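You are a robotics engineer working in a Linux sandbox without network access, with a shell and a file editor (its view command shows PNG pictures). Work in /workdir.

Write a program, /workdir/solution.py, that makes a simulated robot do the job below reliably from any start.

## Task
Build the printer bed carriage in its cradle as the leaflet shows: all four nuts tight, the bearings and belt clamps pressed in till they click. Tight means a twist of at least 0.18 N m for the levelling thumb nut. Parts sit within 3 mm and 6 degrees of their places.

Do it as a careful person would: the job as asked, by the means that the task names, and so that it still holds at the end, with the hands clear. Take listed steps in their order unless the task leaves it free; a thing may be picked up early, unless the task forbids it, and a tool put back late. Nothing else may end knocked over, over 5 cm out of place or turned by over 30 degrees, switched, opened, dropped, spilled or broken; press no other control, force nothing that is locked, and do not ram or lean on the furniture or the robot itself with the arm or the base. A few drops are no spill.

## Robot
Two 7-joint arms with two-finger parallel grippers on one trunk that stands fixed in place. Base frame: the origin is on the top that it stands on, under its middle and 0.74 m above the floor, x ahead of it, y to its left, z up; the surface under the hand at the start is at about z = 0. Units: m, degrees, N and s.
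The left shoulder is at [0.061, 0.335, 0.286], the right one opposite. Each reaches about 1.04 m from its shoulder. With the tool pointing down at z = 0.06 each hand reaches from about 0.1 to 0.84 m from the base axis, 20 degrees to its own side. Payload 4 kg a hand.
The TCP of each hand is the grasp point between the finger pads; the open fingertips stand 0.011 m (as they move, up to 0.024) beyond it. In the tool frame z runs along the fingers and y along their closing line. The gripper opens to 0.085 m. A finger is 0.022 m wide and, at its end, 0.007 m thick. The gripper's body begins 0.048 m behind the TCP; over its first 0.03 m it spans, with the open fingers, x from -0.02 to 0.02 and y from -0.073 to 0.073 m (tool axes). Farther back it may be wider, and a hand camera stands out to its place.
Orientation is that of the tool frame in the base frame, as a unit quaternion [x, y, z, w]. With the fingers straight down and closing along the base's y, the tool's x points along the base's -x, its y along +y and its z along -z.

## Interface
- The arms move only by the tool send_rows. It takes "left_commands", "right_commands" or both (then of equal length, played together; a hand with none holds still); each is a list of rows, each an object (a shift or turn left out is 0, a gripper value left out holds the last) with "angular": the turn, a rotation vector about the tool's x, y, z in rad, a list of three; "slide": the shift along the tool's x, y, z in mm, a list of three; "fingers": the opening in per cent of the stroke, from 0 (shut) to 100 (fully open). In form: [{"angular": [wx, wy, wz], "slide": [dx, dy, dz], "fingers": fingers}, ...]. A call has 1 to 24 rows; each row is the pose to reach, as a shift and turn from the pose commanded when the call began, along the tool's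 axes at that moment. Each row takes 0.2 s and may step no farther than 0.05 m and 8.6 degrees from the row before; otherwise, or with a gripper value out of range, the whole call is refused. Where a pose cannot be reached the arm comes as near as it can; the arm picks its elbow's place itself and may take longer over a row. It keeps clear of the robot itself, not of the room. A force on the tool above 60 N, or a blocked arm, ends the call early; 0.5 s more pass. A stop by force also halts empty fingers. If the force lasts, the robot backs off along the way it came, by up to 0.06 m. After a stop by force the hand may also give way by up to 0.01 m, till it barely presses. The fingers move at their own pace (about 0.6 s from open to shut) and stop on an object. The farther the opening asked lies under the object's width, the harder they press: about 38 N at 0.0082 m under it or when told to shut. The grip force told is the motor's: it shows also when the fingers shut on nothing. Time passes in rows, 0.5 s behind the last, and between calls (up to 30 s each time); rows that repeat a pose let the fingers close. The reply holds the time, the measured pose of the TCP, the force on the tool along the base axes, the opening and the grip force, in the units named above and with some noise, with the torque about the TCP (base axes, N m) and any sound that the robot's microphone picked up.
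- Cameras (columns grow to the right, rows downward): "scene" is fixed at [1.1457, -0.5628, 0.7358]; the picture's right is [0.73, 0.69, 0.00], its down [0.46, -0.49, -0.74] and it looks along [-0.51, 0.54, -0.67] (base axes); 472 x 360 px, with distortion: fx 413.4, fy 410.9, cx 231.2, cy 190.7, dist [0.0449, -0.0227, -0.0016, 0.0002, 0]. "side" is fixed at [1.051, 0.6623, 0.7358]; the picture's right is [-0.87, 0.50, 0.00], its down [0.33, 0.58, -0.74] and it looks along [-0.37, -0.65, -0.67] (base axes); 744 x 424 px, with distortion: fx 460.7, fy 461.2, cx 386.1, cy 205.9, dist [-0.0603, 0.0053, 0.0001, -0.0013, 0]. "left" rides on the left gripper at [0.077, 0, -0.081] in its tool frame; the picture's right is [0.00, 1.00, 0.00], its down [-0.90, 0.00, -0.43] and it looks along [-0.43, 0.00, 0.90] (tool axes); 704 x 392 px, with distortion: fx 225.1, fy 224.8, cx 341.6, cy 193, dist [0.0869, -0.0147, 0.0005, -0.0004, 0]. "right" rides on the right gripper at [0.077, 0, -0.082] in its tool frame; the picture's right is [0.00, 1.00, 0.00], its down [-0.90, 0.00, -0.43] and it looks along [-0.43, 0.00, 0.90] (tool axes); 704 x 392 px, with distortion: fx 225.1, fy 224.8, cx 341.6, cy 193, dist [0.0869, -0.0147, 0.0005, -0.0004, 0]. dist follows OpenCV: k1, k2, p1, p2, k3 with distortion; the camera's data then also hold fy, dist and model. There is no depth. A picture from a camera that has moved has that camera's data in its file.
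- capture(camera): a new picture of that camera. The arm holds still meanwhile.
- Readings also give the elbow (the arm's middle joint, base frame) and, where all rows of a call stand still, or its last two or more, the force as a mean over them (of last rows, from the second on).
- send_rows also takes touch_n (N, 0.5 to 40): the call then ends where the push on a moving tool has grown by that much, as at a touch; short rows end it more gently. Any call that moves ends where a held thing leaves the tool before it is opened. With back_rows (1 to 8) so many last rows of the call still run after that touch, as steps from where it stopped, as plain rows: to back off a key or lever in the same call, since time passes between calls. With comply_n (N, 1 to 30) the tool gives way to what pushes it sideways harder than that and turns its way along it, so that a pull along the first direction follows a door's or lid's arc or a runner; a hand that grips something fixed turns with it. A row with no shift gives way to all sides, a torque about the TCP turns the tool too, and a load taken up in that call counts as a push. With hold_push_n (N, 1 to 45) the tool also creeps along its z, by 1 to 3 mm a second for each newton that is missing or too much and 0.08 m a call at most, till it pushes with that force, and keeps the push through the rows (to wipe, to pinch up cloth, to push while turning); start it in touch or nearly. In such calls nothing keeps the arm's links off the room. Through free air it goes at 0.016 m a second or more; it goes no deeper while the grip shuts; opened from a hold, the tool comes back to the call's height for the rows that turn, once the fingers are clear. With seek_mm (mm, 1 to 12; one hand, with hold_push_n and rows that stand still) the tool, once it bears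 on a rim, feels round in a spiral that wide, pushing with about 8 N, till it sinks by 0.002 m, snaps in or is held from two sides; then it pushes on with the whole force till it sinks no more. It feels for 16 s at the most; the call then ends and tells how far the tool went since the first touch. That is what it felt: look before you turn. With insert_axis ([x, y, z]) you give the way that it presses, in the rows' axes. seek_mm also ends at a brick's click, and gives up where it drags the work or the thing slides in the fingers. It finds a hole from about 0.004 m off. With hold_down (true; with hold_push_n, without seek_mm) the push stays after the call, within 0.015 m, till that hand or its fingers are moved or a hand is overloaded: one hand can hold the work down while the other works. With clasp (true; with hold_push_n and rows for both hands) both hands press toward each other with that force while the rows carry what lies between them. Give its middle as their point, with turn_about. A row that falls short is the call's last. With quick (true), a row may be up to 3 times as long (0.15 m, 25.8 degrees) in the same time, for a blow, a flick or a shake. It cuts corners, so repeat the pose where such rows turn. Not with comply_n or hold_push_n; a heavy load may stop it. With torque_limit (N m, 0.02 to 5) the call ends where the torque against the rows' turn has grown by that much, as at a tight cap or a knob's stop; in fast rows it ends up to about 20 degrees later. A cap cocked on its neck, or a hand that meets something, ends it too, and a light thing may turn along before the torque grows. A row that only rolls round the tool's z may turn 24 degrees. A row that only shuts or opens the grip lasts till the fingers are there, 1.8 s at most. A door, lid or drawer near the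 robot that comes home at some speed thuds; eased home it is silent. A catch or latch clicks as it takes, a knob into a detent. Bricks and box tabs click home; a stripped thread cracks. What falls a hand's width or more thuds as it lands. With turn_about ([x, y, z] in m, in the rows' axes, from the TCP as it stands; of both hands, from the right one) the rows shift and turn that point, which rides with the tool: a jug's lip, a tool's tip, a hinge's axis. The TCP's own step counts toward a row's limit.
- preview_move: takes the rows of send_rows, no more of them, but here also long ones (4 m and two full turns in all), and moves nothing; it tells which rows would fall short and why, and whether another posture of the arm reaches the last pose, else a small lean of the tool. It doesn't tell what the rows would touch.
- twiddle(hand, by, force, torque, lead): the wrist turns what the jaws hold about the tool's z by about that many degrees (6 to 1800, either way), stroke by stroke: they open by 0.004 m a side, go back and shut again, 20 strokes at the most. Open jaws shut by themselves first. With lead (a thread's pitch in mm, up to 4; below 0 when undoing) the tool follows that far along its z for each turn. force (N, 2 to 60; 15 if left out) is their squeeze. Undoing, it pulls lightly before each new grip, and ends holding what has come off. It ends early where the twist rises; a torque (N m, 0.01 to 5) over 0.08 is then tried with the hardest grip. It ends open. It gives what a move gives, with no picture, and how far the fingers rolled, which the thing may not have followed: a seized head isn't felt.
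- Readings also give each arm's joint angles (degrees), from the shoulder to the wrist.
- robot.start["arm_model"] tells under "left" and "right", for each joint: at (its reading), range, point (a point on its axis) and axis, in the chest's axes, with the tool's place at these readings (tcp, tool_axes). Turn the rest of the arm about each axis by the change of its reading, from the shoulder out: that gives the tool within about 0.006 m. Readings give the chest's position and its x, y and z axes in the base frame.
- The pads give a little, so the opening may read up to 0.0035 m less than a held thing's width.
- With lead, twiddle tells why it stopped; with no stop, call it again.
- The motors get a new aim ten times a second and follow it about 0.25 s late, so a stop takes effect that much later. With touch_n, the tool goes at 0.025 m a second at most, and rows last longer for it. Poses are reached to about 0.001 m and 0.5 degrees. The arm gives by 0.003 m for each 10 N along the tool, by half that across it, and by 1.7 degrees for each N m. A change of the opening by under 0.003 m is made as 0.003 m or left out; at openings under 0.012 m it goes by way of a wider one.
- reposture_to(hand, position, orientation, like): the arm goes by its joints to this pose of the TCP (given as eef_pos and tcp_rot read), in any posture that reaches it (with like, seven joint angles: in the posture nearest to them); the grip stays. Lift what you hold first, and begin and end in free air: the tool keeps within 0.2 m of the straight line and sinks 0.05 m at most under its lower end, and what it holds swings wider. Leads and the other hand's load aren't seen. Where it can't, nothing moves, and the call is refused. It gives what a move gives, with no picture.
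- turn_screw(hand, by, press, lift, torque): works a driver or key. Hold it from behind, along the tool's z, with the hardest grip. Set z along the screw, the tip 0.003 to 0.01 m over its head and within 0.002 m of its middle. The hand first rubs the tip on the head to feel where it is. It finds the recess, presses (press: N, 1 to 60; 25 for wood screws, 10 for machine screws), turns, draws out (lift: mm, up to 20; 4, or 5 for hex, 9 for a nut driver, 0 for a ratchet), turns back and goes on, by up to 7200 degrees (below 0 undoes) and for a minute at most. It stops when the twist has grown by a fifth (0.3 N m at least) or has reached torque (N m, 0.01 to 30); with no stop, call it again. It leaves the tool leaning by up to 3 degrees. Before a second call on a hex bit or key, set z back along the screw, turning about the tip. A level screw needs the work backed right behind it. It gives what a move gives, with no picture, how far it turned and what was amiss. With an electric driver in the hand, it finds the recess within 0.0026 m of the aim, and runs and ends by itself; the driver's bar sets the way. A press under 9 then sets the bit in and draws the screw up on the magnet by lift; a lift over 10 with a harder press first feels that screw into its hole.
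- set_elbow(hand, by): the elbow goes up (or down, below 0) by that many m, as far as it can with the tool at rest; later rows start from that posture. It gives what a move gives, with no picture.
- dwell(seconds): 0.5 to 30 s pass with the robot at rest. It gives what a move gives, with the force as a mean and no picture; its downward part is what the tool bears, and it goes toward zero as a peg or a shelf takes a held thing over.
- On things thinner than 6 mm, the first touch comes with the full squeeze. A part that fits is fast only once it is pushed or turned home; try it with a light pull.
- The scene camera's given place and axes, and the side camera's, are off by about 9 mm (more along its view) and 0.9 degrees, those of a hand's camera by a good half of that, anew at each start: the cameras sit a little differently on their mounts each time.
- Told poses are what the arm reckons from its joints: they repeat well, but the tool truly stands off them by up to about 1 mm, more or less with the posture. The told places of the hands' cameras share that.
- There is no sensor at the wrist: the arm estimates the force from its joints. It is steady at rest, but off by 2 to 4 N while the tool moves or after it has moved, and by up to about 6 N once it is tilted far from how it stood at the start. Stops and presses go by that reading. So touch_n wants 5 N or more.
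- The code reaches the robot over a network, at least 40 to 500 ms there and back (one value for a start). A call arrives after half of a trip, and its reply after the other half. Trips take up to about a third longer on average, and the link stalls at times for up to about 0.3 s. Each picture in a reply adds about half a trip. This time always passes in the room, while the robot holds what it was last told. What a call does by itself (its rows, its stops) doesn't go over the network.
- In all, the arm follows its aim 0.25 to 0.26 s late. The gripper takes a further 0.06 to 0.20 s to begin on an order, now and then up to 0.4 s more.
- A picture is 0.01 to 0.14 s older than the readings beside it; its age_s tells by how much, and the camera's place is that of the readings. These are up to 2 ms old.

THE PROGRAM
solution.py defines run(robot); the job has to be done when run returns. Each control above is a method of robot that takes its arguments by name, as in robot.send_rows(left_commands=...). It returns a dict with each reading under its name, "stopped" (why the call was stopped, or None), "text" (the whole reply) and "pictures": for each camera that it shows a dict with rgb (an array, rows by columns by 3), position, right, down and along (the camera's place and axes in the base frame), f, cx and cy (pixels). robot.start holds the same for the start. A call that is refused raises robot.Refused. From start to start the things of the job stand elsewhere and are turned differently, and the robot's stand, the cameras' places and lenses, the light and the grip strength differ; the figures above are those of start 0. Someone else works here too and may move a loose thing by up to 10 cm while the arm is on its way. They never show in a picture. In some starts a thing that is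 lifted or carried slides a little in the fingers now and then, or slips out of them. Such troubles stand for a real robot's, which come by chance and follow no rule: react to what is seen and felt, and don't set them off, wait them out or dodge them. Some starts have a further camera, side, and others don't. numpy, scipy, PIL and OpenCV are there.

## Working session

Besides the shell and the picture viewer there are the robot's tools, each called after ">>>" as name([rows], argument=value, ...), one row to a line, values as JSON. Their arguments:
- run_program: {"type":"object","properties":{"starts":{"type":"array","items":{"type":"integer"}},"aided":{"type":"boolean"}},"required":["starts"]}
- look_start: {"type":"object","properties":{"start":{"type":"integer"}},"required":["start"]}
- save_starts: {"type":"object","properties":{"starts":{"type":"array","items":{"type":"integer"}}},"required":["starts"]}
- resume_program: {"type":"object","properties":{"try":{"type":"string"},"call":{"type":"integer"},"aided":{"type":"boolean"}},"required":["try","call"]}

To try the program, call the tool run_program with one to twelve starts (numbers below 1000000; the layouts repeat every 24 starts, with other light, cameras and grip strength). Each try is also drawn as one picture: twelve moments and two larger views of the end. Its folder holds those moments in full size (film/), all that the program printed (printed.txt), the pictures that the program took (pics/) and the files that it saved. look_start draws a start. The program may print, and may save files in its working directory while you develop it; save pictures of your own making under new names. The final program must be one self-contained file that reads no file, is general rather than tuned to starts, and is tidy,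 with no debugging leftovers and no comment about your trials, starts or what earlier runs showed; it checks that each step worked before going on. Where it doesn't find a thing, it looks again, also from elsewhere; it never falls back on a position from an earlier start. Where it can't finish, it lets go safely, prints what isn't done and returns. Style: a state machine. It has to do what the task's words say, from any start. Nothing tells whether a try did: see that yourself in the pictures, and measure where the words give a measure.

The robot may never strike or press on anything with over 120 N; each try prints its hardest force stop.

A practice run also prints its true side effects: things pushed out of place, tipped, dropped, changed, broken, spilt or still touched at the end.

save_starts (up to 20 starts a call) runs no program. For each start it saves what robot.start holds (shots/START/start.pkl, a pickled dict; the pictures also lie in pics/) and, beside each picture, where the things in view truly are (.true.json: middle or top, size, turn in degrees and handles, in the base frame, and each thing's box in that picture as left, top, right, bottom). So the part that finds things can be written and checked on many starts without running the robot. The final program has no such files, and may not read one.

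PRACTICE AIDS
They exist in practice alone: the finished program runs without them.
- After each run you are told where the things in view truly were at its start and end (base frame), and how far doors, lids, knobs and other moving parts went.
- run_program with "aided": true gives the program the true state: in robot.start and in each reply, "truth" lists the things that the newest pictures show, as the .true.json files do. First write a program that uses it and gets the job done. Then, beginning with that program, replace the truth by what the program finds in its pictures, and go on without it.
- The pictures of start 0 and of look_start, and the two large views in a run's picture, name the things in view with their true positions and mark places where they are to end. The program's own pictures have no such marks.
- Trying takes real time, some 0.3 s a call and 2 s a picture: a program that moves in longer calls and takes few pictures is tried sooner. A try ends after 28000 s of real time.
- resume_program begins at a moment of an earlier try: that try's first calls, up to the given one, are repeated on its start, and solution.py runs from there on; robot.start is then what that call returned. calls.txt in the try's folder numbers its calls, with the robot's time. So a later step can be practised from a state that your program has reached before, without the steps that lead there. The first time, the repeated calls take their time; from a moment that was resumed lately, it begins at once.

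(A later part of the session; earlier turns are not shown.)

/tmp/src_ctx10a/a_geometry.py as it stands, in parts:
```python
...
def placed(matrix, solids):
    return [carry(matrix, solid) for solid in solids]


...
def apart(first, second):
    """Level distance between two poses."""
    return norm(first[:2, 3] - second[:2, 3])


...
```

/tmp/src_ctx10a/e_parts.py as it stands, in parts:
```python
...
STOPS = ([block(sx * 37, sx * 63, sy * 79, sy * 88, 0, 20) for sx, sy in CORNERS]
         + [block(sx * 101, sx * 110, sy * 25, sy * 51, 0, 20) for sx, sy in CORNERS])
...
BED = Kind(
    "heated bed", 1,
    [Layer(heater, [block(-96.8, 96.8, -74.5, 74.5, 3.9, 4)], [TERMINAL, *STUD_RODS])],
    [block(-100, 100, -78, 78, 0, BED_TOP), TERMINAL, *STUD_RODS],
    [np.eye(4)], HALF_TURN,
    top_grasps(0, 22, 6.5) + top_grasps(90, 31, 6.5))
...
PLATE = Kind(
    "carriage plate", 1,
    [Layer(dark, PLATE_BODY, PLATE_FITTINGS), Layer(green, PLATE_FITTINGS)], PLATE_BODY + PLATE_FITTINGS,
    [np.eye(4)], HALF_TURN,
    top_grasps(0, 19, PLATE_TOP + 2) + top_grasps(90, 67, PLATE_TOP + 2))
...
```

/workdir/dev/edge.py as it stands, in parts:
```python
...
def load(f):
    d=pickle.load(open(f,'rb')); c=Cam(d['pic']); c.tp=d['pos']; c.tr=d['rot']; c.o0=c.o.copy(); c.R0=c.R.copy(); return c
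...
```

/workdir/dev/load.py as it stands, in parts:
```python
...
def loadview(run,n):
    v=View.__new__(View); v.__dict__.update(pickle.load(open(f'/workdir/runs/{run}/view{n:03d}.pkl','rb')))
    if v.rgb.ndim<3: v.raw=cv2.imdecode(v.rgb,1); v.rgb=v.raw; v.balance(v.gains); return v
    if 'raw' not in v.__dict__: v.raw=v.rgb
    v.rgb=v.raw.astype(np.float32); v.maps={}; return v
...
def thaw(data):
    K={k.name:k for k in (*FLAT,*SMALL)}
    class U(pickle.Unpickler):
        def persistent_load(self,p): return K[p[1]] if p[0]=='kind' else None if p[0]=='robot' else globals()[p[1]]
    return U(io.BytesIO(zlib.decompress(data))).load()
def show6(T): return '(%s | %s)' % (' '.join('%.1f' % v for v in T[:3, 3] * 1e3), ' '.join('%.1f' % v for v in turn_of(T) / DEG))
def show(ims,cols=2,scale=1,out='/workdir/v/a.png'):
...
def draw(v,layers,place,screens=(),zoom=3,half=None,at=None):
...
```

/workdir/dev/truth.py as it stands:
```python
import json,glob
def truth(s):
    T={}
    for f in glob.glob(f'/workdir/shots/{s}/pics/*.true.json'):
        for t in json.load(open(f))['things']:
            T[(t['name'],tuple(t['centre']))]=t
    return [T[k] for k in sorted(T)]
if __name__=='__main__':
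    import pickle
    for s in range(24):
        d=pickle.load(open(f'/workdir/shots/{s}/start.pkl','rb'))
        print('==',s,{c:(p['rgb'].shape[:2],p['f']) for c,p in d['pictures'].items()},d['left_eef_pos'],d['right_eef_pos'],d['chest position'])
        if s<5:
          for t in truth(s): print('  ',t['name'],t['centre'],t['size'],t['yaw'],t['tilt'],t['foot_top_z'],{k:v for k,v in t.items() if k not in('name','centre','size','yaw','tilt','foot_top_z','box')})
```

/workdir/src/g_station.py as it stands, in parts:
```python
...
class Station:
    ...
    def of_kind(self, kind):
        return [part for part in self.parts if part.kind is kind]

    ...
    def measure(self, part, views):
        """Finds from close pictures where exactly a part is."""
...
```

```bash
cd /workdir && cat src/d_fit.py; sed -n 1,216p src/e_parts.py
```

```text
# ---------------------------------------------------------------- fitting drawings to pictures

MOST_PIXELS_PER_MM = 3.5


def match(chart, evidence, wanted, unwanted, yaws, allowed=True):
    """The place where the evidence fills the wanted shapes and avoids the others; gives its pose and score."""
    half = int(max(norm(solid[:, :2]).max() for solid in wanted + unwanted) / chart.cell) + 1
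    best = (np.eye(4), -np.inf)
    for yaw in yaws:
        masks = np.zeros((2, 2 * half + 1, 2 * half + 1), np.float32)
        for mask, solids in zip(masks, (wanted, unwanted)):
            for solid in solids:
                corners = carry(spin(Z, yaw), solid)[:, 1::-1] / chart.cell + half
                cv2.fillConvexPoly(mask, cv2.convexHull(np.round(corners * 16).astype(np.int32)), 1, shift=4)
        masks[1] *= 1 - masks[0]
        kernel = masks[0] / masks[0].sum() - masks[1] / masks[1].sum()
        scores = cv2.filter2D(evidence, -1, kernel, borderType=cv2.BORDER_CONSTANT) * allowed
        cell = np.unravel_index(scores.argmax(), scores.shape)
        if scores[cell] > best[1]:
            best = (shift(*chart.points[cell][:2]) @ spin(Z, yaw), float(scores[cell]))
    return best


def outline(view, solids, screens, spacing=2.5):
    """Points on the visible outline of a group of convex solids, and the outward directions in the picture."""
    hulls = []
    for solid in [*solids, *screens]:
        flat = view.flatten(solid) * view.focal[0]
        order = cv2.convexHull(flat.astype(np.float32), returnPoints=False)[:, 0]
        sides = np.roll(flat[order], -1, 0) - flat[order]
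        lengths = np.maximum(norm(sides), 1e-6)
        hulls.append((solid[order], flat[order], sides[:, ::-1] * (1, -1) / lengths[:, None], lengths))
    points, normals = [], []
    for index, (ring, _, outward, lengths) in enumerate(hulls[:len(solids)]):
        edges = np.roll(ring, -1, 0) - ring
        lengths = np.minimum(lengths, MOST_PIXELS_PER_MM * norm(edges) / MM + 1e-6)
        ends = np.cumsum(lengths)
        along = np.arange(spacing / 2, ends[-1], max(spacing, ends[-1] / 400))
        side = np.searchsorted(ends, along)
        shares = 1 - (ends[side] - along) / lengths[side]
        samples = ring[side] + shares[:, None] * edges[side]
        probes = view.flatten(samples) * view.focal[0] + 1.5 * outward[side]
        keep = view.inside(view.project(samples), 6)
        for other, (_, corners, walls, _) in enumerate(hulls):
            if other != index:
                keep &= (probes @ walls.T - (corners * walls).sum(1)).max(1) > (1.0 if other < len(solids) else 2.5)
        points.append(samples[keep])
        normals.append(outward[side][keep])
    return np.vstack(points), np.vstack(normals)


def sample_across(image, pixels, normals, steps):
    """The image along short lines through the pixels, averaged over a narrow band."""
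    lines = pixels[:, None] + steps[:, None] * normals[:, None]
    sideways = normals[:, None, ::-1] * (1, -1)
    return np.mean([cv2.remap(image, (lines + side * sideways).astype(np.float32), None, cv2.INTER_LINEAR,
                              borderMode=cv2.BORDER_REPLICATE) for side in (-0.8, 0, 0.8)], 0)


def find_edges(rgb, likeness, pixels, normals, reach):
    """Where a colour ends along each normal, to a fraction of a pixel, and whether it clearly ends there."""
    steps = np.arange(-reach - 1.5, reach + 1.6, 0.5)
    profile = sample_across(likeness, pixels, normals, steps)
    drops = (profile[:, :-6] - profile[:, 6:]) * (1 - 0.25 * (steps[3:-3] / reach) ** 2)
    edges = pixels + steps[3:-3][drops.argmax(1), None] * normals
    found = drops.max(1) > 0.3
    window = np.arange(-2.25, 2.3, 0.5)
    for _ in range(2):
        colours = sample_across(rgb, edges, normals, window)
        inner, outer = colours[:, :1], colours[:, -1:]
        share = ((colours - outer) * (inner - outer)).sum(-1) / (((inner - outer) ** 2).sum(-1) + 1e-9)
        edges = edges + np.clip(0.5 * share.sum(1) - 2.5, -1, 1)[:, None] * normals
    return edges, found


def measure_outline(view, layers, place, reach, screens=()):
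    """Pairs points of a drawing with the edges in the picture: points, normals, edges and how many were sought."""
    pairs, sought = [np.zeros((0, 7))], 0
    for layer in layers:
        points, normals = outline(view, placed(place, layer.solids),
                                  [*placed(place, layer.screens), *view.screens, *screens])
        if len(points):
            edges, found = find_edges(view.rgb, view.map(layer.colour), view.project(points), normals, reach)
            pairs.append(np.hstack([carry(inverse(place), points), normals, edges])[found])
            sought += len(points)
    pairs = np.vstack(pairs)
    return pairs[:, :3], pairs[:, 3:5], pairs[:, 5:], sought


Layer = namedtuple("Layer", "colour solids screens", defaults=((),))
Fit = namedtuple("Fit", "pose support")


def fit(views, layers, guess, frame, spread, reaches=(6, 4, 2, 2), screens=()):
    """Moves a drawing till its outline lies on the edges in the pictures.

    `spread` tells how far the guess may be off along and about the axes of `frame`, in millimetres and degrees.
    The support is the share of the outline that ends up on an edge.
    """
    def moved(change):
        return frame @ pose(change[:3] * spread[:3] * MM, change[3:] * spread[3:] * DEG) @ inverse(frame) @ guess

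    def misses(change):
        place = moved(change)
        return np.concatenate([((view.project(carry(place, points)) - edges) * normals).sum(1)
                               for view, (points, normals, edges, _) in zip(views, pairs)])

    change = np.zeros(6)
    for reach in reaches:
        pairs = [measure_outline(view, layers, moved(change), reach, screens) for view in views]
        if sum(len(pair[0]) for pair in pairs) < 6:
            return Fit(guess, 0.0)
        for scale in (reach / 2, reach / 4, max(reach / 8, 0.5), max(reach / 8, 0.5)):
            miss = misses(change)
            slopes = np.column_stack([(misses(change + 0.01 * step) - miss) / 0.01 for step in np.eye(6)])
            weighted = slopes.T / (1 + (miss / scale) ** 2)
            change = change - np.linalg.solve(weighted @ slopes + np.eye(6), weighted @ miss + change)
    return Fit(moved(change), (np.abs(misses(change)) < 1.0).sum() / sum(pair[3] for pair in pairs))


def resemblance(views, layer, place, clear):
    """How well a colour fills the shape of a drawing and ends at its outline, from 0 to 1.

    `clear` holds for each view the mask of the pixels that nothing hides.
    """
    scores = []
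    for view in views:
        corners = view.project(carry(place, np.vstack(layer.solids)))
        if view.inside(corners).mean() < 0.5:
            continue
        left, top = np.maximum(corners.min(0).astype(int) - 8, 0)
        right, bottom = corners.max(0).astype(int) + 9
        window = np.s_[top:bottom, left:right]
        solids = placed(place, layer.solids)
        depth = norm(np.vstack(solids).mean(0) - view.eye)
        in_front = [screen for screen in placed(place, layer.screens) if norm(screen.mean(0) - view.eye) < depth]
        shape = view.paint(solids)[window] & ~view.paint(in_front)[window]
        likeness, shown = view.map(layer.colour)[window], clear[view][window]
        if (shape & shown).sum() > 0.5 * shape.sum():
            rim = widen(shape, int(np.clip(np.sqrt(shape.sum()) / 4, 2, 7))) & ~shape & shown
            scores.append(likeness[shape & shown].mean() - likeness[rim].sum() / max(rim.sum(), 1))
    return float(np.mean(scores or [0.0]))


def calibrate(views, mount, cradle):
    """Finds how a hand's camera sits on the tool from views of the cradle's mat; gives that and the cradle."""
    def unpack(values):
        return (mount @ pose(values[:3] * MM, values[3:6] * DEG),
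                cradle @ pose((*values[6:8] * MM, 0), Z * values[8] * DEG))

    def misses(values):
        camera, place = unpack(values)
        for view in views:
            view.mount(camera)
        return np.concatenate([((view.project(carry(place, points)) - edges) * normals).sum(1) + values[9]
                               for view, (points, normals, edges, _) in zip(views, pairs)] + [0.05 * values])

    values = np.zeros(10)
    for reach in (16, 10, 5, 3, 2):
        pairs = [measure_outline(view, MAT, unpack(values)[1], reach) for view in views]
        values = least_squares(misses, values, loss="soft_l1", f_scale=0.3).x
        support = (np.abs(misses(values)) < 0.8).sum() / (sum(pair[3] for pair in pairs) + 10)
    if support < 0.6:
        raise Trouble("the cradle's mat does not show clearly")
    return unpack(values)
# ---------------------------------------------------------------- colours

def tint(rgb):
    """Hue in degrees (-180 to 180), saturation and value."""
    hue, saturation, value = np.moveaxis(cv2.cvtColor(rgb, cv2.COLOR_RGB2HSV), -1, 0)
    return (hue + 180) % 360 - 180, saturation, value


def green(rgb):
    red, middle, blue = np.moveaxis(rgb, -1, 0)
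    return soft((middle - red) / (middle + 20), 0.02, 0.16) * soft((middle - blue) / (middle + 20), -0.1, 0.0)


def crimson(rgb):
    hue, saturation, value = tint(rgb)
    return soft(hue, 11, 6) * soft(hue, -30, -20) * soft(saturation, 0.25, 0.4) * soft(value, 20, 40)


def orange(rgb):
    hue, saturation, value = tint(rgb)
    return (soft(hue - 15 * saturation, 17.5, 13.5) * soft(hue, 4, 9) * soft(saturation, 0.25, 0.4)
            * soft(value, 20, 40))


def heater(rgb):
    hue, saturation, _ = tint(rgb)
    return soft(hue - 15 * saturation, 17.5, 13.5) * soft(hue, -20, -10) * soft(saturation, 0.18, 0.4)


def yellow(rgb):
    hue, saturation, _ = tint(cv2.GaussianBlur(rgb, (0, 0), 0.7))
    coils = soft(hue, 37.5, 41.5) * soft(hue, 70, 60) * soft(saturation, 0.45, 0.6)
    return cv2.morphologyEx(coils, cv2.MORPH_CLOSE, cv2.getStructuringElement(cv2.MORPH_ELLIPSE, (9, 9)))


def grey(rgb):
    red, middle, blue = np.moveaxis(rgb, -1, 0)
    return soft((red - blue) / (red + 15), 0.3, 0.15) * soft((middle - red) / (middle + 20), 0.16, 0.08)


def dark(rgb):
    return grey(rgb) * soft(rgb[..., 0] / np.percentile(rgb[::4, ::4, 0], 75), 0.9, 0.7)


def pale(rgb):
    return grey(rgb) * soft(rgb[..., 0] / np.percentile(rgb[::4, ::4, 0], 75), 0.6, 0.9)


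# ---------------------------------------------------------------- the bench

CORNERS = list(product((1, -1), repeat=2))
MAT_TOP = 0.010
STOPS = ([block(sx * 37, sx * 63, sy * 79, sy * 88, 0, 20) for sx, sy in CORNERS]
         + [block(sx * 101, sx * 110, sy * 25, sy * 51, 0, 20) for sx, sy in CORNERS])
BOARD = block(-121, 121, -99, 99, 0, 10)
MAT = [Layer(green, [block(-100, 100, -78, 78, 9.9, 10)], STOPS)]

# Patches of the mat, of its board and of the bench, with their colours under neutral light.
SWATCHES = [([block(-95, 95, -72, 72, 9.9, 10)], (0.73, 1, 0.79)),
            ([block(-30, 30, side * 84, side * 94, 9.9, 10) for side in (1, -1)], (1.18, 1, 0.73)),
            ([block(-400, 400, side * 115, side * 170, 0, 0.1) for side in (1, -1)], (1.33, 1, 0.68))]

# The leaflet's frame is the middle of its foot line, with x toward the reader.
LEAFLET_STEPS = (0, 6, 14, 24, 40, 64, 96, 132, 172, 218, 268)
LEAFLET = [block(-195, -low / 2, -215, 215, low, high) for low, high in zip(LEAFLET_STEPS, LEAFLET_STEPS[1:])]

# The bench's frame is the cradle's middle, with x away from the robot. Stock stands behind the work,
# and other people's things beside it.
SURROUNDINGS = [block(-600, -365, -700, 700, 0, 100), block(-600, 250, 660, 1500, 0, 270)]
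WORKPLACE = block(-370, 210, -550, 640, 0, 0)
OVERVIEW = [(0.03, 0.3, 0), (-0.18, 0.3, 0), (0.03, -0.3, 0), (-0.18, -0.3, 0)]
CLOSE_VIEWS = [(x, y * side, 0) for y in (0.46, 0.23, 0, -0.23, -0.46) for x, side in ((0.05, 1), (-0.2, 1))]
LEAFLET_ANYWHERE = [solid * (1, 1.7, 1) - (0.27, 0, 0) for solid in LEAFLET]
UNKNOWN_BENCH = block(-1500, 1500, -1500, 1500, 0, 270)


# ---------------------------------------------------------------- the parts

Grasp = namedtuple("Grasp", "tool width cost")
LEANS = np.arange(-37.5, 46, 7.5) * DEG
HALF_TURN = [np.eye(4), spin(Z, np.pi)]
ANY_TURN = [spin(Z, angle) for angle in np.arange(0, 360, 15) * DEG]


@dataclass(eq=False)
class Kind:
    """A sort of part: how it looks, the room it takes, the ways it can lie, and how it may be held."""
    name: str
    count: int
    layers: list
    bulk: list
    rests: list
    symmetries: list
    grasps: list


def pinch(heading, lean, width, corner, cost=0.0):
    """A grasp with the lowest corner of the pads at `corner`: so far behind the part's axis, and so high."""
    side = 1 if lean >= 0 else -1
    tool = (spin(Z, heading * DEG) @ shift(-side * corner[0] * MM, 0, corner[1] * MM) @ pointing(0, lean)
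            @ shift(side * PAD_HALF_WIDTH, 0, -reach_of_fingers(width * MM)))
    return Grasp(tool, width * MM, cost + 0.8 * lean ** 2)


def top_grasps(heading, width, floor, cost=0.0):
    """Grasps from above at several leans, with the pads reaching down to a height.

    Leaning back costs more, since it brings the camera low.
    """
    return [pinch(heading, lean, width, (11 * np.cos(lean) * (1 - abs(lean) / (50 * DEG)), floor),
                  cost + 1.5 * min(lean, 0) ** 2) for lean in LEANS]


def tipping_grasps(heading, width, half_depth):
    """Slanted grasps whose pads clear the bench both when the part lies and when it stands."""
    return [pinch(heading, side * lean, width, (22 * np.cos(lean) - half_depth + 2, 2), 0.6)
            for lean in np.arange(30, 66, 5) * DEG for side in (1, -1)]


def lying_grasps(lying, grasps):
    """Grasps that are drawn for a part as it lies, from either side, in the part's own frame."""
    return [grasp._replace(tool=inverse(lying) @ turn @ grasp.tool) for grasp in grasps for turn in HALF_TURN]


BED_TOP = 3
STUD_TOP = 34
STUDS = [(sx * 85, sy * 63) for sx, sy in ((1, 1), (-1, -1), (-1, 1), (1, -1))]
TERMINAL = block(-15.5, 15.5, -11, 11, BED_TOP, 18)
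STUD_RODS = [rod(x, y, BED_TOP, STUD_TOP, 2.5, 8) for x, y in STUDS]
BED = Kind(
    "heated bed", 1,
    [Layer(heater, [block(-96.8, 96.8, -74.5, 74.5, 3.9, 4)], [TERMINAL, *STUD_RODS])],
    [block(-100, 100, -78, 78, 0, BED_TOP), TERMINAL, *STUD_RODS],
    [np.eye(4)], HALF_TURN,
    top_grasps(0, 22, 6.5) + top_grasps(90, 31, 6.5))

SPRING_LENGTH = 20
COIL = rod(0, 0, 0, SPRING_LENGTH, 6)
COIL_LYING = shift(-0.01, 0, 0.006) @ spin(Y, 90 * DEG)
SPRING = Kind(
    "levelling spring", 4, [Layer(yellow, [COIL])], [COIL],
    [np.eye(4), COIL_LYING],
    ANY_TURN + [shift(z=SPRING_LENGTH * MM) @ spin(X, np.pi) @ turn for turn in ANY_TURN],
    top_grasps(0, 12, 7) + tipping_grasps(0, 12, 6) + lying_grasps(COIL_LYING, top_grasps(0, 12, 1.5)))

PLATE_TOP = 4
PLATE_ARMS = [carry(shift(x * MM, y * MM) @ spin(Z, np.arctan2(np.sign(y) * 0.466, np.sign(x))),
                    block(-50, 0, -8.2, 8.2, 0, PLATE_TOP)) for x, y in STUDS]
PLATE_BODY = [block(-45.5, 45.5, -59.5, 59.5, 0, PLATE_TOP), *PLATE_ARMS,
              *(rod(x, y, 0, PLATE_TOP, 12.5) for x, y in STUDS)]
PLATE_FITTINGS = ([block(-33.5, 33.5, -9.6, 9.6, PLATE_TOP, 13), block(-12, 12, -9.5, 9.5, PLATE_TOP, 15)]
                  + [block(-25, 25, y - 5.6, y + 5.6, PLATE_TOP, 7) for y in (44, -44)]
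                  + [block(sx * 24.5, sx * 27, sy * 33, sy * 55, PLATE_TOP, 12.7) for sx, sy in CORNERS]
                  + [block(sx * 14.5, sx * 24.5, y + sy * 8.2, y + sy * 11.3, PLATE_TOP, 18)
                     for sx, sy in CORNERS for y in (44, -44)])
PLATE = Kind(
    "carriage plate", 1,
    [Layer(dark, PLATE_BODY, PLATE_FITTINGS), Layer(green, PLATE_FITTINGS)], PLATE_BODY + PLATE_FITTINGS,
    [np.eye(4)], HALF_TURN,
    top_grasps(0, 19, PLATE_TOP + 2) + top_grasps(90, 67, PLATE_TOP + 2))

# The nut goes on with its brass hub down.
WHEEL = rod(0, 0, 3, 13, 15.5)
HUB = rod(0, 0, 0, 3, 7.8)
NUT_FLIPPED = shift(z=0.013) @ spin(X, np.pi)
NUT_ON_EDGE = shift(-0.008, 0, 0.0153) @ spin(Y, 90 * DEG)
TURNING_GRASPS = top_grasps(0, 31, 2.5)
NUT = Kind(
    "thumb nut", 4, [Layer(crimson, [WHEEL], [HUB])], [WHEEL, HUB],
    [np.eye(4), NUT_FLIPPED, NUT_ON_EDGE], ANY_TURN,
    TURNING_GRASPS + tipping_grasps(0, 31, 15.3) + lying_grasps(NUT_FLIPPED, tipping_grasps(0, 31, 15.3))[::2])

# The bearing's frame is its middle, with x along its bore. Only its top looks grey: the rest mirrors the bench.
SLEEVE = carry(spin(Y, 90 * DEG), rod(0, 0, -22.5, 22.5, 7.5))
SHINE = np.vstack([SLEEVE[SLEEVE[:, 2] > 4.5 * MM], carry(spin(Y, 90 * DEG), rod(-1.7, 0, -14, 14, 5.8))])
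BEARING = Kind(
    "linear bearing", 2, [Layer(grey, [SHINE])], [SLEEVE],
    [shift(z=0.0075)], HALF_TURN,
    top_grasps(0, 15, -5) + top_grasps(90, 45, -0.5, cost=0.5)
    + [grasp._replace(tool=shift(off_centre) @ grasp.tool) for grasp in top_grasps(0, 15, -2.5, cost=2.5)[1::2]
       for off_centre in (-0.018, 0.018)])
BRIGHT_BEARING = replace(BEARING, layers=[Layer(pale, [SHINE])])

# The clamp's frame is the end of its tongue, with z toward its head.
CLAMP_SHAPE = [block(-7, 7, -6, 6, 0, 10), block(-9, 9, -8, 8, 10, 20)]
CLAMP_LYING = shift(0, 0.01, 0.008) @ spin(X, 90 * DEG)
CLAMP_UPENDED = shift(z=0.02) @ spin(X, np.pi)
CLAMP = Kind(
    "belt clamp", 2, [Layer(orange, CLAMP_SHAPE)], CLAMP_SHAPE,
    [CLAMP_LYING, np.eye(4), CLAMP_UPENDED], HALF_TURN,
    top_grasps(90, 18, 12.5) + top_grasps(0, 16, 12.5) + tipping_grasps(90, 18, 8)
    + lying_grasps(CLAMP_LYING, top_grasps(90, 18, 2) + top_grasps(0, 20, 2, cost=0.5)
                   + top_grasps(90, 18, 11.2, cost=1.0) + top_grasps(0, 20, 11.2, cost=2.0))
    + lying_grasps(CLAMP_UPENDED, top_grasps(90, 18, 2)[::2] + tipping_grasps(90, 18, 8)[::3]))

TRAY = block(-30, 30, -40, 40, 7.9, 8)
REST = Kind("bearing rest", 1, [Layer(grey, [TRAY])], [block(-30, 30, -40, 40, 0, 12)], [np.eye(4)], HALF_TURN, [])

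FLAT = (BED, PLATE, REST)
SMALL = (SPRING, NUT, BEARING, CLAMP)

# Parts whose colours are much like the assembly's, and where on it they can still be made out.
SHOWS_UPON = ((BEARING, BED), (BEARING, PLATE), (CLAMP, PLATE))

# The leaflet's steps, in order: the seats of each kind in the frame of its base (None for the cradle),
# and how far over its seat a part meets the rim of its way in.
Fitting = namedtuple("Fitting", "base seats depth")
STACK = (BED_TOP + SPRING_LENGTH) * MM
NUT_ENTRY = 0.0045
ASSEMBLY = {
    BED: Fitting(None, [shift(z=MAT_TOP)], 0.010),
    SPRING: Fitting(BED, [shift(x * MM, y * MM, BED_TOP * MM) for x, y in STUDS], 0.031),
    PLATE: Fitting(BED, [shift(z=STACK)], 0.011),
    NUT: Fitting(BED, [shift(x * MM, y * MM, STACK + PLATE_TOP * MM + NUT_ENTRY) for x, y in STUDS], 0.0025),
    BEARING: Fitting(PLATE, [shift(0, side * 0.044, 0.0145) for side in (1, -1)], 0.007),
    CLAMP: Fitting(PLATE, [shift(side * 0.023, 0, PLATE_TOP * MM) for side in (1, -1)], 0.009)}
```

```bash
cd /workdir/dev && cat > /tmp/a.py <<'E'
from load import *
run='033_start167'
ims=[]
vs=[loadview(run,n) for n in (113,114)]
st=thaw(vs[-1].state); bed=st.of_kind(BED)[0]; p0=bed.pose
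print(show6(p0))
for sel in ([0],[1],[0,1]):
    bed.pose=p0
    try: st.measure(bed,[vs[i] for i in sel])
    except Trouble as e: print(e)
    print(sel,show6(bed.pose))
scr=[s for o in st.parts if o is not bed for s in o.solids]+placed(st.cradle,STOPS)
scr=[s for s in scr if s[:,2].max()>bed.bottom+0.006]
for v in vs: ims+= [draw(v,BED.layers,p0,scr,zoom=1),draw(v,BED.layers,bed.pose,scr,zoom=1)]
show(ims,cols=2)
E
PYTHONPATH=.:$PYTHONPATH python3 /tmp/a.py
```

```text
(640.4 -31.5 10.0 | -0.0 0.0 -90.5)
[0] (648.4 -31.6 10.0 | -0.0 0.0 -90.2)
[1] (640.8 -31.6 10.0 | -0.0 -0.0 -90.0)
[0, 1] (648.4 -31.6 10.0 | -0.0 0.0 -90.1)
```

View /workdir/v/a.png

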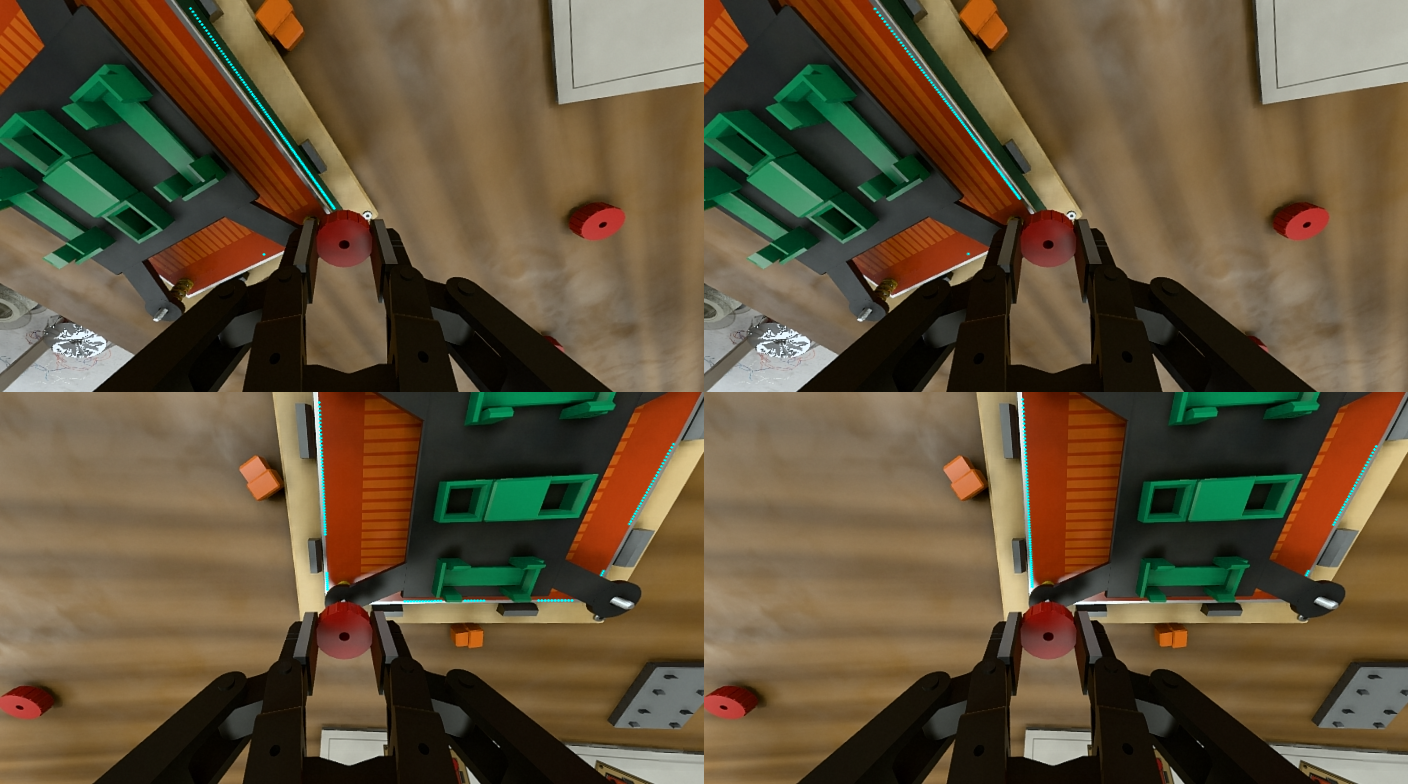

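```bash
cd /workdir/dev && cat > /tmp/a.py <<'E'
from load import *
out=[]
for run in sorted(glob.glob('/workdir/runs/03[023]_*')):
    best=[0,0]
    for f in sorted(glob.glob(run+'/state_c*.pkl')):
        try: st=thaw(pickle.load(open(f,'rb'))[1]).station
        except Exception as e: continue
        for i,k in enumerate((BED,PLATE)):
            for p in st.of_kind(k):
                if p.fitted: best[i]=max(best[i],apart(p.pose,st.cradle)*1e3)
    out.append(best); 
    if max(best)>2.2: print(run,best)
print(np.sort(np.array(out),0)[::-1][:8])
E
PYTHONPATH=.:$PYTHONPATH python3 /tmp/a.py; cat t_sim.py | head -90; cat all.sh
```

```text
/workdir/runs/030_start141 [np.float64(2.7272572914319437), np.float64(2.380210693072781)]
/workdir/runs/030_start143 [np.float64(2.3887593502502074), np.float64(1.8430864353891108)]
/workdir/runs/030_start146 [np.float64(2.569825145670819), np.float64(4.0984746748996175)]
/workdir/runs/030_start151 [np.float64(0.8476263486524969), np.float64(2.4752691654269663)]
/workdir/runs/032_start159 [np.float64(2.999906816739846), np.float64(3.4689658552693334)]
/workdir/runs/032_start162 [np.float64(1.7719067877150805), np.float64(2.935453342447007)]
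/workdir/runs/033_start167 [np.float64(19.933024690381263), np.float64(1.1613257444577216)]
/workdir/runs/033_start168 [np.float64(2.268967660610189), np.float64(2.7369277655567252)]
/workdir/runs/033_start170 [np.float64(1.3361934386887295), np.float64(2.675204775620603)]
/workdir/runs/033_start175 [np.float64(0.9197986830244905), np.float64(2.433786753301542)]
[[19.933  4.098]
 [ 3.     3.469]
 [ 2.727  2.935]
 [ 2.57   2.737]
 [ 2.389  2.675]
 [ 2.269  2.475]
 [ 2.088  2.434]
 [ 1.941  2.38 ]]
"""kinematic dry run of the whole job: planning and routing only"""
from t_plan import *
import copy, contextlib, io, traceback
class Fake:
    class Refused(Exception): pass
    def __init__(s,start): s.start=start; s.st=None; s.time=0; s.held=None
    def put(s,arm,T,width=None):
        j,strain=arm.kinematics.solve(T); h=arm.hand
        r={f'{h}_eef_pos':T[:3,3],f'{h}_tcp_rot':Rotation.from_matrix(T[:3,:3]).as_quat(),'stopped':None,'heard':None}
        if np.isfinite(strain[0]): r[f'{h}_joint angles']=np.degrees(j[0])
        return r
    def send_rows(s,left_commands=None,right_commands=None,**k):
        arm=s.st.arms[0 if left_commands else 1]; rows=left_commands or right_commands; assert 1<=len(rows)<=24
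        prev=np.eye(4)
        for r in rows:
            T=pose(np.array(r['slide'])*MM,r['angular']); d=inverse(prev)@T; prev=T
            assert norm(d[:3,3])<=0.05 and norm(turn_of(d))<=8.6*DEG,('step',d)
        s.time+=0.2*len(rows)+1
        T=arm.aim@T
        press=JOB.unfastened is not None and JOB.hold is None and arm.opening<0.001 and T[2,3]<arm.aim[2,3] and (moved_balls(T,hand_balls(0.0))[:24,2]).min()<0.052
        r=s.put(arm,T); f=rows[-1].get('fingers')
        if press: r['heard']='snap'
        if f is not None:
            w=f/100*STROKE; hold=JOB.hold
            if w==0 and hold is not None: r[f'{arm.hand}_width']=hold.grasp.width-0.0005; r[f'{arm.hand}_grasp_force']=38; r[f'{arm.hand}_torque']=[0,0,.3]
            else: r[f'{arm.hand}_width']=w; r[f'{arm.hand}_grasp_force']=0; r[f'{arm.hand}_torque']=[0,0,0]
        return r
    def reposture_to(s,hand,position,orientation,like):
        s.time+=4; return s.put(s.st.arms[hand=='right'],pose(position,Rotation.from_quat(orientation).as_rotvec()))
    def dwell(s,seconds): s.time+=seconds; return {'stopped':None}
class V:
    def __init__(s,tool): s.tool=tool
Arm.capture=lambda self: V(self.tool)
Station.measure=lambda self,part,views: None
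Station.shows_spring=lambda self,seat,*views: bool(views)
def _inspect(self,part):
    self.view_closely(part.middle)
    if SLANT: self.view_closely(part.middle,30*DEG)
    if part.kind is BEARING: part.pose=self.resting(part.pose)
Station.inspect=_inspect
_ins=Hold.insert
def _insert(self,place,depth):
    h=_ins(self,place,depth); return 0.0 if self.part.kind is NUT else h
Hold.insert=_insert
Hold.sight=lambda self,view: Fit(self.seen,1.0)
def _cal(self,arm):
    assert len(self.view_cradle(arm))>=3; self.view_bench(arm,OVERVIEW,0.33); arm.cradle=self.cradle; return []
Station.calibrate=_cal
def _stock(self,views):
    if not self.parts: self.parts=TRUE_PARTS
Station.take_stock=_stock
def find_leaflet(views,bench): return TRUE_LEAFLET
import load
load.find_leaflet=find_leaflet
_pp=load.plan_press
def pp(station,part):
    arm,T=_pp(station,part); OUT.append('press %s lean %.0f'%(arm.hand[0],np.degrees(np.arccos(-T[2,2])))); return arm,T
load.plan_press=pp
_pm=load.plan_move
def pm(station,part,*a):
    m=_pm(station,part,*a); OUT.append(part.kind.name.split()[-1][:2]+':'+describe(m)); return m
load.plan_move=pm
def jitter(st,rng):
    """the co-worker moves some loose things"""
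    for p in st.parts:
        if p.kind is REST or rng.random()>0.3: continue
        for _ in range(50):
            a=rng.uniform(0,6.28); d=rng.uniform(0.03,0.1); T=shift(d*np.cos(a),d*np.sin(a))@p.pose@inverse(p.kind.rests[0])@spin(Z,rng.uniform(-.5,.5))@p.kind.rests[0]
            if p.kind is BEARING: T[2,3]=0.0075
            room=st.obstacles(None,[p],parked=True); B=moved_balls(T,balls_of(p.kind.bulk)); c=carry(inverse(st.bench),B[:,:3])
            if room.gaps(B).min()>0.02 and c[:,0].max()<0.16 and abs(c[:,1]).max()<0.6: p.pose=T; break
def dry(s,seed=None):
    global JOB,TRUE_PARTS,TRUE_LEAFLET,OUT
    w=world(s); OUT=[]
    if seed is not None: jitter(w,np.random.default_rng(seed*100+s))
    TRUE_PARTS,TRUE_LEAFLET=w.parts,w.leaflet
    if os.environ.get('FLIP'):
        a,b=w.of_kind(NUT)[:2]; a.pose=a.pose@NUT_FLIPPED; b.pose=b.pose@NUT_ON_EDGE
    robot=Fake(w.robot.start); JOB=job=Job(robot); robot.st=st=job.station
    st.set_cradle(w.cradle); st.working=[a for a in st.arms if norm(a.kinematics.shoulder[:2]-st.cradle[:2,3])<0.88]
    f=io.StringIO(); t=time.time()
    with contextlib.redirect_stdout(f):
        try: job.run(job.calibrate)
        except Exception: print(traceback.format_exc()[-600:])
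    print(s,'moves',len(OUT),'t %.0f cpu %.0f'%(robot.time,time.time()-t),f.getvalue().replace('\n',' ')[:500],flush=True)
    if VERBOSE: print('   ',' | '.join(OUT)); print('    peaks',' '.join('%s%.0f'%(k.split()[-1][:2],h*1e3) for h,k in PEAK)); PEAK.clear()
_route=Arm.route
def _r(self,target,obstacles):
    p=_route(self,target,obstacles)
    if len(self.load): PEAK.append((max(lowest(moved_balls(q,self.load)) for q in p),JOB.hold.part.kind.name))
#!/bin/bash
cd /workdir/dev; (python3 t_sim.py -v $1 $(seq 0 11) > /tmp/s1.txt 2>&1 &  python3 t_sim.py -v $1 $(seq 12 23) > /tmp/s2.txt 2>&1; wait)
cat /tmp/s1.txt /tmp/s2.txt | grep -v '^   ' | sed 's/The bed carriage is built. /OK/' | cut -c1-170 | awk '/OK$/ && NF==8 {printf "%s:%s/%s ", $1,$3,$7; next} {print "\n" $0}'; echo
```

```bash
cd /workdir && for r in 030_start146 032_start159 030_start141; do echo $r; grep -E "measure (heated bed|carriage plate)|INSERT" runs/$r/log.txt | cut -c1-190 | sed 's/measure //; s/moved//'; done | head -90
```

```text
030_start146
[61 132s] heated bed sup 1.00 n 259  (-0.1 -1.6 0.0 | 0.0 -0.0 -0.3) mid [ 685.81 -161.1    17.  ] yaw -88.2 truth ([0.686, -0.161, 0.017], 92.0, 0)
[78 157s] INSERT heated bed 0.2 off [0.49 0.4 ]
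[82 162s] heated bed sup 1.00 n 194  (-0.2 0.4 0.0 | 0.0 0.0 0.1) mid [639.19  69.98  27.  ] yaw -89.8 truth ([0.64, 0.07, 0.027], 90.0, 0)
[113 228s] heated bed sup 0.83 n 93  (0.3 0.4 0.0 | -0.0 0.0 -0.1) mid [639.54  70.38  27.  ] yaw -89.9 truth ([0.64, 0.07, 0.027], 90.0, 0)
[117 237s] INSERT levelling spring -0.2 off [0.06 0.41]
[198 397s] heated bed sup 0.76 n 119  (0.7 0.8 0.0 | 0.0 -0.0 -0.1) mid [640.24  71.22  27.  ] yaw -90.0 truth ([0.64, 0.07, 0.027], 90.0, 0)
[205 409s] INSERT levelling spring -0.2 off [ 0.17 -0.31]
[242 490s] heated bed sup 0.90 n 120  (0.4 -0.3 0.0 | -0.0 0.0 0.3) mid [640.64  70.91  27.  ] yaw -89.7 truth ([0.64, 0.07, 0.027], 90.0, 0)
[249 502s] INSERT levelling spring -0.1 off [ 0.24 -0.15]
[285 583s] heated bed sup 1.00 n 78  (0.2 0.2 0.0 | 0.0 0.0 -0.2) mid [640.83  71.15  27.  ] yaw -90.0 truth ([0.64, 0.07, 0.027], 90.0, 0)
[292 595s] INSERT levelling spring 0.1 off [ 0.52 -0.08]
[301 610s] carriage plate sup 0.64 n 418  (0.5 0.9 0.0 | -0.0 -0.0 -0.0) mid [709.28 358.36   9.  ] yaw 174.5 truth ([0.709, 0.357, 0.009], -6.0, 0)
[315 632s] heated bed sup 1.00 n 178  (0.1 0.4 0.0 | 0.0 -0.0 0.1) mid [640.96  71.55  27.  ] yaw -89.9 truth ([0.64, 0.07, 0.027], 90.0, 0)
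[317 637s] INSERT carriage plate 0.7 off [ 0.7 -0.2]
[321 642s] carriage plate sup 0.78 n 536  (0.4 -0.0 0.0 | 0.0 -0.0 0.1) mid [641.35  71.51  42.01] yaw -89.8 truth ([0.641, 0.07, 0.042], 90.0, 0)
[382 756s] heated bed sup 1.00 n 153  (-1.4 -1.6 0.0 | -0.0 -0.0 0.0) mid [639.54  69.91  27.  ] yaw -89.9 truth ([0.64, 0.07, 0.027], 90.0, 0)
[388 764s] INSERT thumb nut -0.2 off [-0.15 -0.26]
[513 1079s] heated bed sup 0.88 n 214  (1.0 1.3 0.0 | -0.0 -0.0 -0.3) mid [640.58  71.26  27.01] yaw -90.1 truth ([0.64, 0.07, 0.027], 89.0, 0)
[519 1087s] INSERT thumb nut 0.1 off [-0.11  0.03]
[642 1383s] heated bed sup 0.83 n 112  (0.4 -0.5 -0.0 | -0.0 0.0 -0.5) mid [641.02  70.73  27.01] yaw -90.6 truth ([0.64, 0.07, 0.027], 89.0, 0)
[648 1391s] INSERT thumb nut 0.1 off [-0.99  0.27]
[774 1696s] heated bed sup 0.90 n 177  (-0.3 0.1 -0.0 | -0.0 -0.0 0.2) mid [640.68  70.85  27.  ] yaw -90.4 truth ([0.64, 0.07, 0.027], 89.0, 0)
[780 1704s] INSERT thumb nut 0.5 off [-0.18  0.17]
[899 1988s] carriage plate sup 0.63 n 313  (-0.0 -0.5 0.0 | -0.0 -0.0 -0.9) mid [641.35  71.04  42.01] yaw -90.7 truth ([0.641, 0.07, 0.042], 89.0, 0)
[905 1996s] INSERT linear bearing -0.0 off [ 0.35 -0.45]
[945 2073s] carriage plate sup 0.68 n 325  (0.1 -0.3 -0.0 | 0.0 -0.0 -0.1) mid [641.42  70.75  42.01] yaw -90.8 truth ([0.641, 0.07, 0.042], 89.0, 0)
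[951 2081s] INSERT linear bearing 0.3 off [ 0.08 -0.07]
[1044 2245s] carriage plate sup 0.68 n 196  (0.1 2.3 0.0 | -0.0 -0.0 0.4) mid [641.49  73.04  42.01] yaw -90.4 truth ([0.641, 0.07, 0.042], 89.0, 0)
[1051 2263s] INSERT belt clamp 1.4 off [-0.99 -0.89]
[1114 2388s] carriage plate sup 0.91 n 403  (-0.6 -1.7 0.0 | -0.0 -0.0 0.3) mid [640.89  71.38  42.01] yaw -90.0 truth ([0.64, 0.07, 0.042], 90.0, 0)
[1120 2397s] INSERT belt clamp 1.0 off [ 0.1  -0.23]
032_start159
[101 268s] heated bed sup 0.71 n 168  (-0.7 1.0 -0.0 | 0.0 -0.0 0.1) mid [ 769.14 -293.6    17.  ] yaw -94.7 truth ([0.77, -0.295, 0.017], -95.0, 0)
[118 301s] INSERT heated bed -0.9 off [ 0.52 -0.24]
[122 307s] heated bed sup 0.61 n 97  (0.6 0.1 -0.0 | 0.0 -0.0 -0.0) mid [689.36  20.45  27.  ] yaw -90.0 truth ([0.691, 0.019, 0.027], -90.0, 0)
[149 368s] heated bed sup 0.98 n 106  (-0.3 -0.2 -0.0 | -0.0 0.0 -0.1) mid [689.09  20.27  27.  ] yaw -90.1 truth ([0.691, 0.019, 0.027], -90.0, 0)
[152 377s] INSERT levelling spring 0.1 off [0.38 0.14]
[184 444s] heated bed sup 0.99 n 160  (-0.1 -0.4 -0.0 | 0.0 0.0 -0.0) mid [689.01  19.82  27.  ] yaw -90.1 truth ([0.691, 0.019, 0.027], -90.0, 0)
[191 460s] INSERT levelling spring -0.2 off [-0.26 -0.08]
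[221 526s] heated bed sup 0.95 n 87  (0.6 -0.9 -0.0 | -0.0 0.0 -0.0) mid [689.63  18.96  27.  ] yaw -90.2 truth ([0.691, 0.019, 0.027], -90.0, 0)
[228 542s] INSERT levelling spring -0.7 off [0.35 0.11]
[258 625s] heated bed sup 0.99 n 161  (1.3 0.2 0.0 | 0.0 0.0 0.1) mid [690.9   19.12  27.  ] yaw -90.1 truth ([0.691, 0.019, 0.027], -90.0, 0)
[265 641s] INSERT levelling spring -0.1 off [ 0.29 -0.43]
[274 659s] carriage plate sup 0.74 n 485  (0.1 -0.2 0.0 | 0.0 -0.0 -0.2) mid [721.72 254.19   9.  ] yaw -73.5 truth ([0.721, 0.254, 0.009], 106.0, 0)
[287 682s] heated bed sup 0.99 n 119  (0.4 -0.3 -0.0 | -0.0 0.0 0.0) mid [691.34  18.83  27.  ] yaw -90.1 truth ([0.691, 0.019, 0.027], -90.0, 0)
[291 692s] INSERT carriage plate 0.2 off [0.62 0.15]
[295 697s] carriage plate sup 0.86 n 563  (0.6 0.2 0.0 | 0.0 -0.0 0.0) mid [691.96  19.02  42.  ] yaw -90.1 truth ([0.691, 0.019, 0.042], 90.0, 0)
[330 790s] heated bed sup 0.99 n 120  (-1.7 0.8 -0.0 | -0.0 0.0 0.0) mid [689.66  19.62  27.  ] yaw -90.1 truth ([0.691, 0.019, 0.027], -90.0, 0)
[336 801s] INSERT thumb nut 0.3 off [-0.03  0.23]
[486 1188s] heated bed sup 0.84 n 190  (-0.0 -0.2 -0.0 | 0.0 -0.0 -0.5) mid [689.64  19.43  27.  ] yaw -90.5 truth ([0.69, 0.02, 0.027], -91.0, 0)
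[492 1199s] INSERT thumb nut 0.1 off [ 0.3 -0.2]
[615 1540s] heated bed sup 0.95 n 145  (1.2 -0.0 -0.0 | -0.0 0.0 -0.0) mid [690.82  19.39  27.  ] yaw -90.6 truth ([0.69, 0.02, 0.027], -91.0, 0)
[621 1551s] INSERT thumb nut 0.1 off [-0.38  0.15]
[768 1931s] heated bed sup 0.99 n 124  (-2.1 1.3 -0.0 | 0.0 0.0 -0.0) mid [688.72  20.65  27.  ] yaw -90.6 truth ([0.69, 0.02, 0.027], -91.0, 0)
[774 1941s] INSERT thumb nut -0.2 off [ 0.05 -0.82]
[894 2281s] carriage plate sup 0.70 n 340  (-1.1 0.4 0.0 | -0.0 -0.0 -0.8) mid [690.86  19.45  42.  ] yaw -90.9 truth ([0.691, 0.02, 0.042], 89.0, 0)
[900 2292s] INSERT linear bearing -0.2 off [0.29 0.11]
[945 2406s] carriage plate sup 0.81 n 282  (0.1 0.0 -0.0 | -0.0 -0.0 0.2) mid [690.99  19.48  42.  ] yaw -90.6 truth ([0.691, 0.02, 0.042], 89.0, 0)
[950 2416s] INSERT linear bearing -0.1 off [ 0.74 -0.3 ]
[1045 2635s] carriage plate sup 0.90 n 362  (0.4 0.2 0.0 | -0.0 -0.0 -0.2) mid [691.35  19.72  42.  ] yaw -90.9 truth ([0.691, 0.02, 0.042], 89.0, 0)
[1048 2642s] INSERT belt clamp 1.3 off [-0.06 -0.35]
[1116 2804s] carriage plate sup 0.84 n 296  (-1.9 0.2 0.0 | 0.0 -0.0 0.2) mid [689.46  19.95  42.  ] yaw -90.6 truth ([0.691, 0.02, 0.042], 89.0, 0)
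[1120 2813s] INSERT belt clamp 0.7 off [0.21 0.06]
030_start141
[106 216s] heated bed sup 0.88 n 198  (-0.3 0.2 -0.0 | -0.0 0.0 0.1) mid [ 717.5  -382.97   17.  ] yaw -94.9 truth ([0.718, -0.383, 0.017], 85.0, 0)
[121 239s] INSERT heated bed -0.0 off [0.21 0.26]
[125 243s] heated bed sup 0.74 n 111  (0.4 0.6 -0.0 | 0.0 -0.0 0.1) mid [690.07  20.7   27.  ] yaw -89.9 truth ([0.69, 0.02, 0.027], 90.0, 0)
[153 291s] heated bed sup 1.00 n 114  (-0.1 0.1 0.0 | -0.0 0.0 0.0) mid [689.95  20.82  27.  ] yaw -89.9 truth ([0.69, 0.02, 0.027], 90.0, 0)
[160 303s] INSERT levelling spring -1.7 off [ 0.44 -0.38]
[194 370s] heated bed sup 0.90 n 137  (0.8 0.9 0.0 | 0.0 -0.0 0.2) mid [690.72  21.74  27.  ] yaw -89.7 truth ([0.69, 0.02, 0.027], 90.0, 0)
[199 380s] INSERT levelling spring 0.1 off [ 0.12 -0.32]
[231 439s] heated bed sup 1.00 n 87  (-0.8 -1.7 -0.0 | -0.0 0.0 -0.1) mid [689.92  20.03  27.  ] yaw -89.8 truth ([0.69, 0.02, 0.027], 90.0, 0)
[238 450s] INSERT levelling spring -0.1 off [ 0.45 -0.2 ]
[273 525s] heated bed sup 1.00 n 149  (0.9 2.6 -0.0 | 0.0 0.0 0.1) mid [690.81  22.61  27.  ] yaw -89.7 truth ([0.69, 0.02, 0.027], 90.0, 0)
[280 536s] INSERT levelling spring -0.3 off [ 0.47 -0.54]
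[298 570s] carriage plate sup 0.76 n 506  (-0.4 0.1 0.0 | -0.0 -0.0 0.2) mid [759.94 294.08   9.  ] yaw -97.6 truth ([0.761, 0.293, 0.009], 82.0, 0)
[308 585s] heated bed sup 0.84 n 112  (0.0 -0.7 -0.0 | 0.0 0.0 0.2) mid [690.83  21.91  27.  ] yaw -89.5 truth ([0.69, 0.02, 0.027], 90.0, 0)
[314 593s] INSERT carriage plate 0.3 off [ 0.23 -0.24]
[318 598s] carriage plate sup 0.85 n 572  (-0.1 -0.2 0.0 | 0.0 -0.0 0.3) mid [690.78  21.72  42.  ] yaw -89.2 truth ([0.691, 0.02, 0.042], 91.0, 0)
[355 678s] heated bed sup 0.98 n 117  (-0.5 -1.6 -0.0 | -0.0 -0.0 -0.3) mid [690.37  20.34  27.  ] yaw -89.8 truth ([0.69, 0.02, 0.027], 90.0, 0)
[361 686s] INSERT thumb nut 0.1 off [-0.32  0.08]
[506 1000s] heated bed sup 0.83 n 158  (-0.4 2.1 -0.0 | 0.0 -0.0 -0.5) mid [689.93  22.43  27.  ] yaw -90.3 truth ([0.69, 0.02, 0.027], 89.0, 0)
[512 1008s] INSERT thumb nut -0.1 off [ 0.07 -0.86]
[631 1293s] heated bed sup 0.94 n 138  (0.4 -0.3 -0.0 | 0.0 0.0 -0.2) mid [690.3   22.16  27.  ] yaw -90.5 truth ([0.69, 0.02, 0.027], 89.0, 0)
[637 1300s] INSERT thumb nut 0.2 off [-0.24 -0.69]
[810 1650s] heated bed sup 0.96 n 124  (-1.0 -1.6 0.0 | -0.0 -0.0 -0.2) mid [689.26  20.61  27.  ] yaw -90.6 truth ([0.69, 0.02, 0.027], 89.0, 0)
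[816 1657s] INSERT thumb nut -0.1 off [ 0.24 -0.94]
[927 1918s] carriage plate sup 0.80 n 329  (-0.1 -1.6 0.0 | 0.0 -0.0 -1.6) mid [690.69  20.17  42.  ] yaw -90.7 truth ([0.691, 0.02, 0.042], 89.0, 0)
[933 1925s] INSERT linear bearing 0.1 off [-0.74 -0.05]
```

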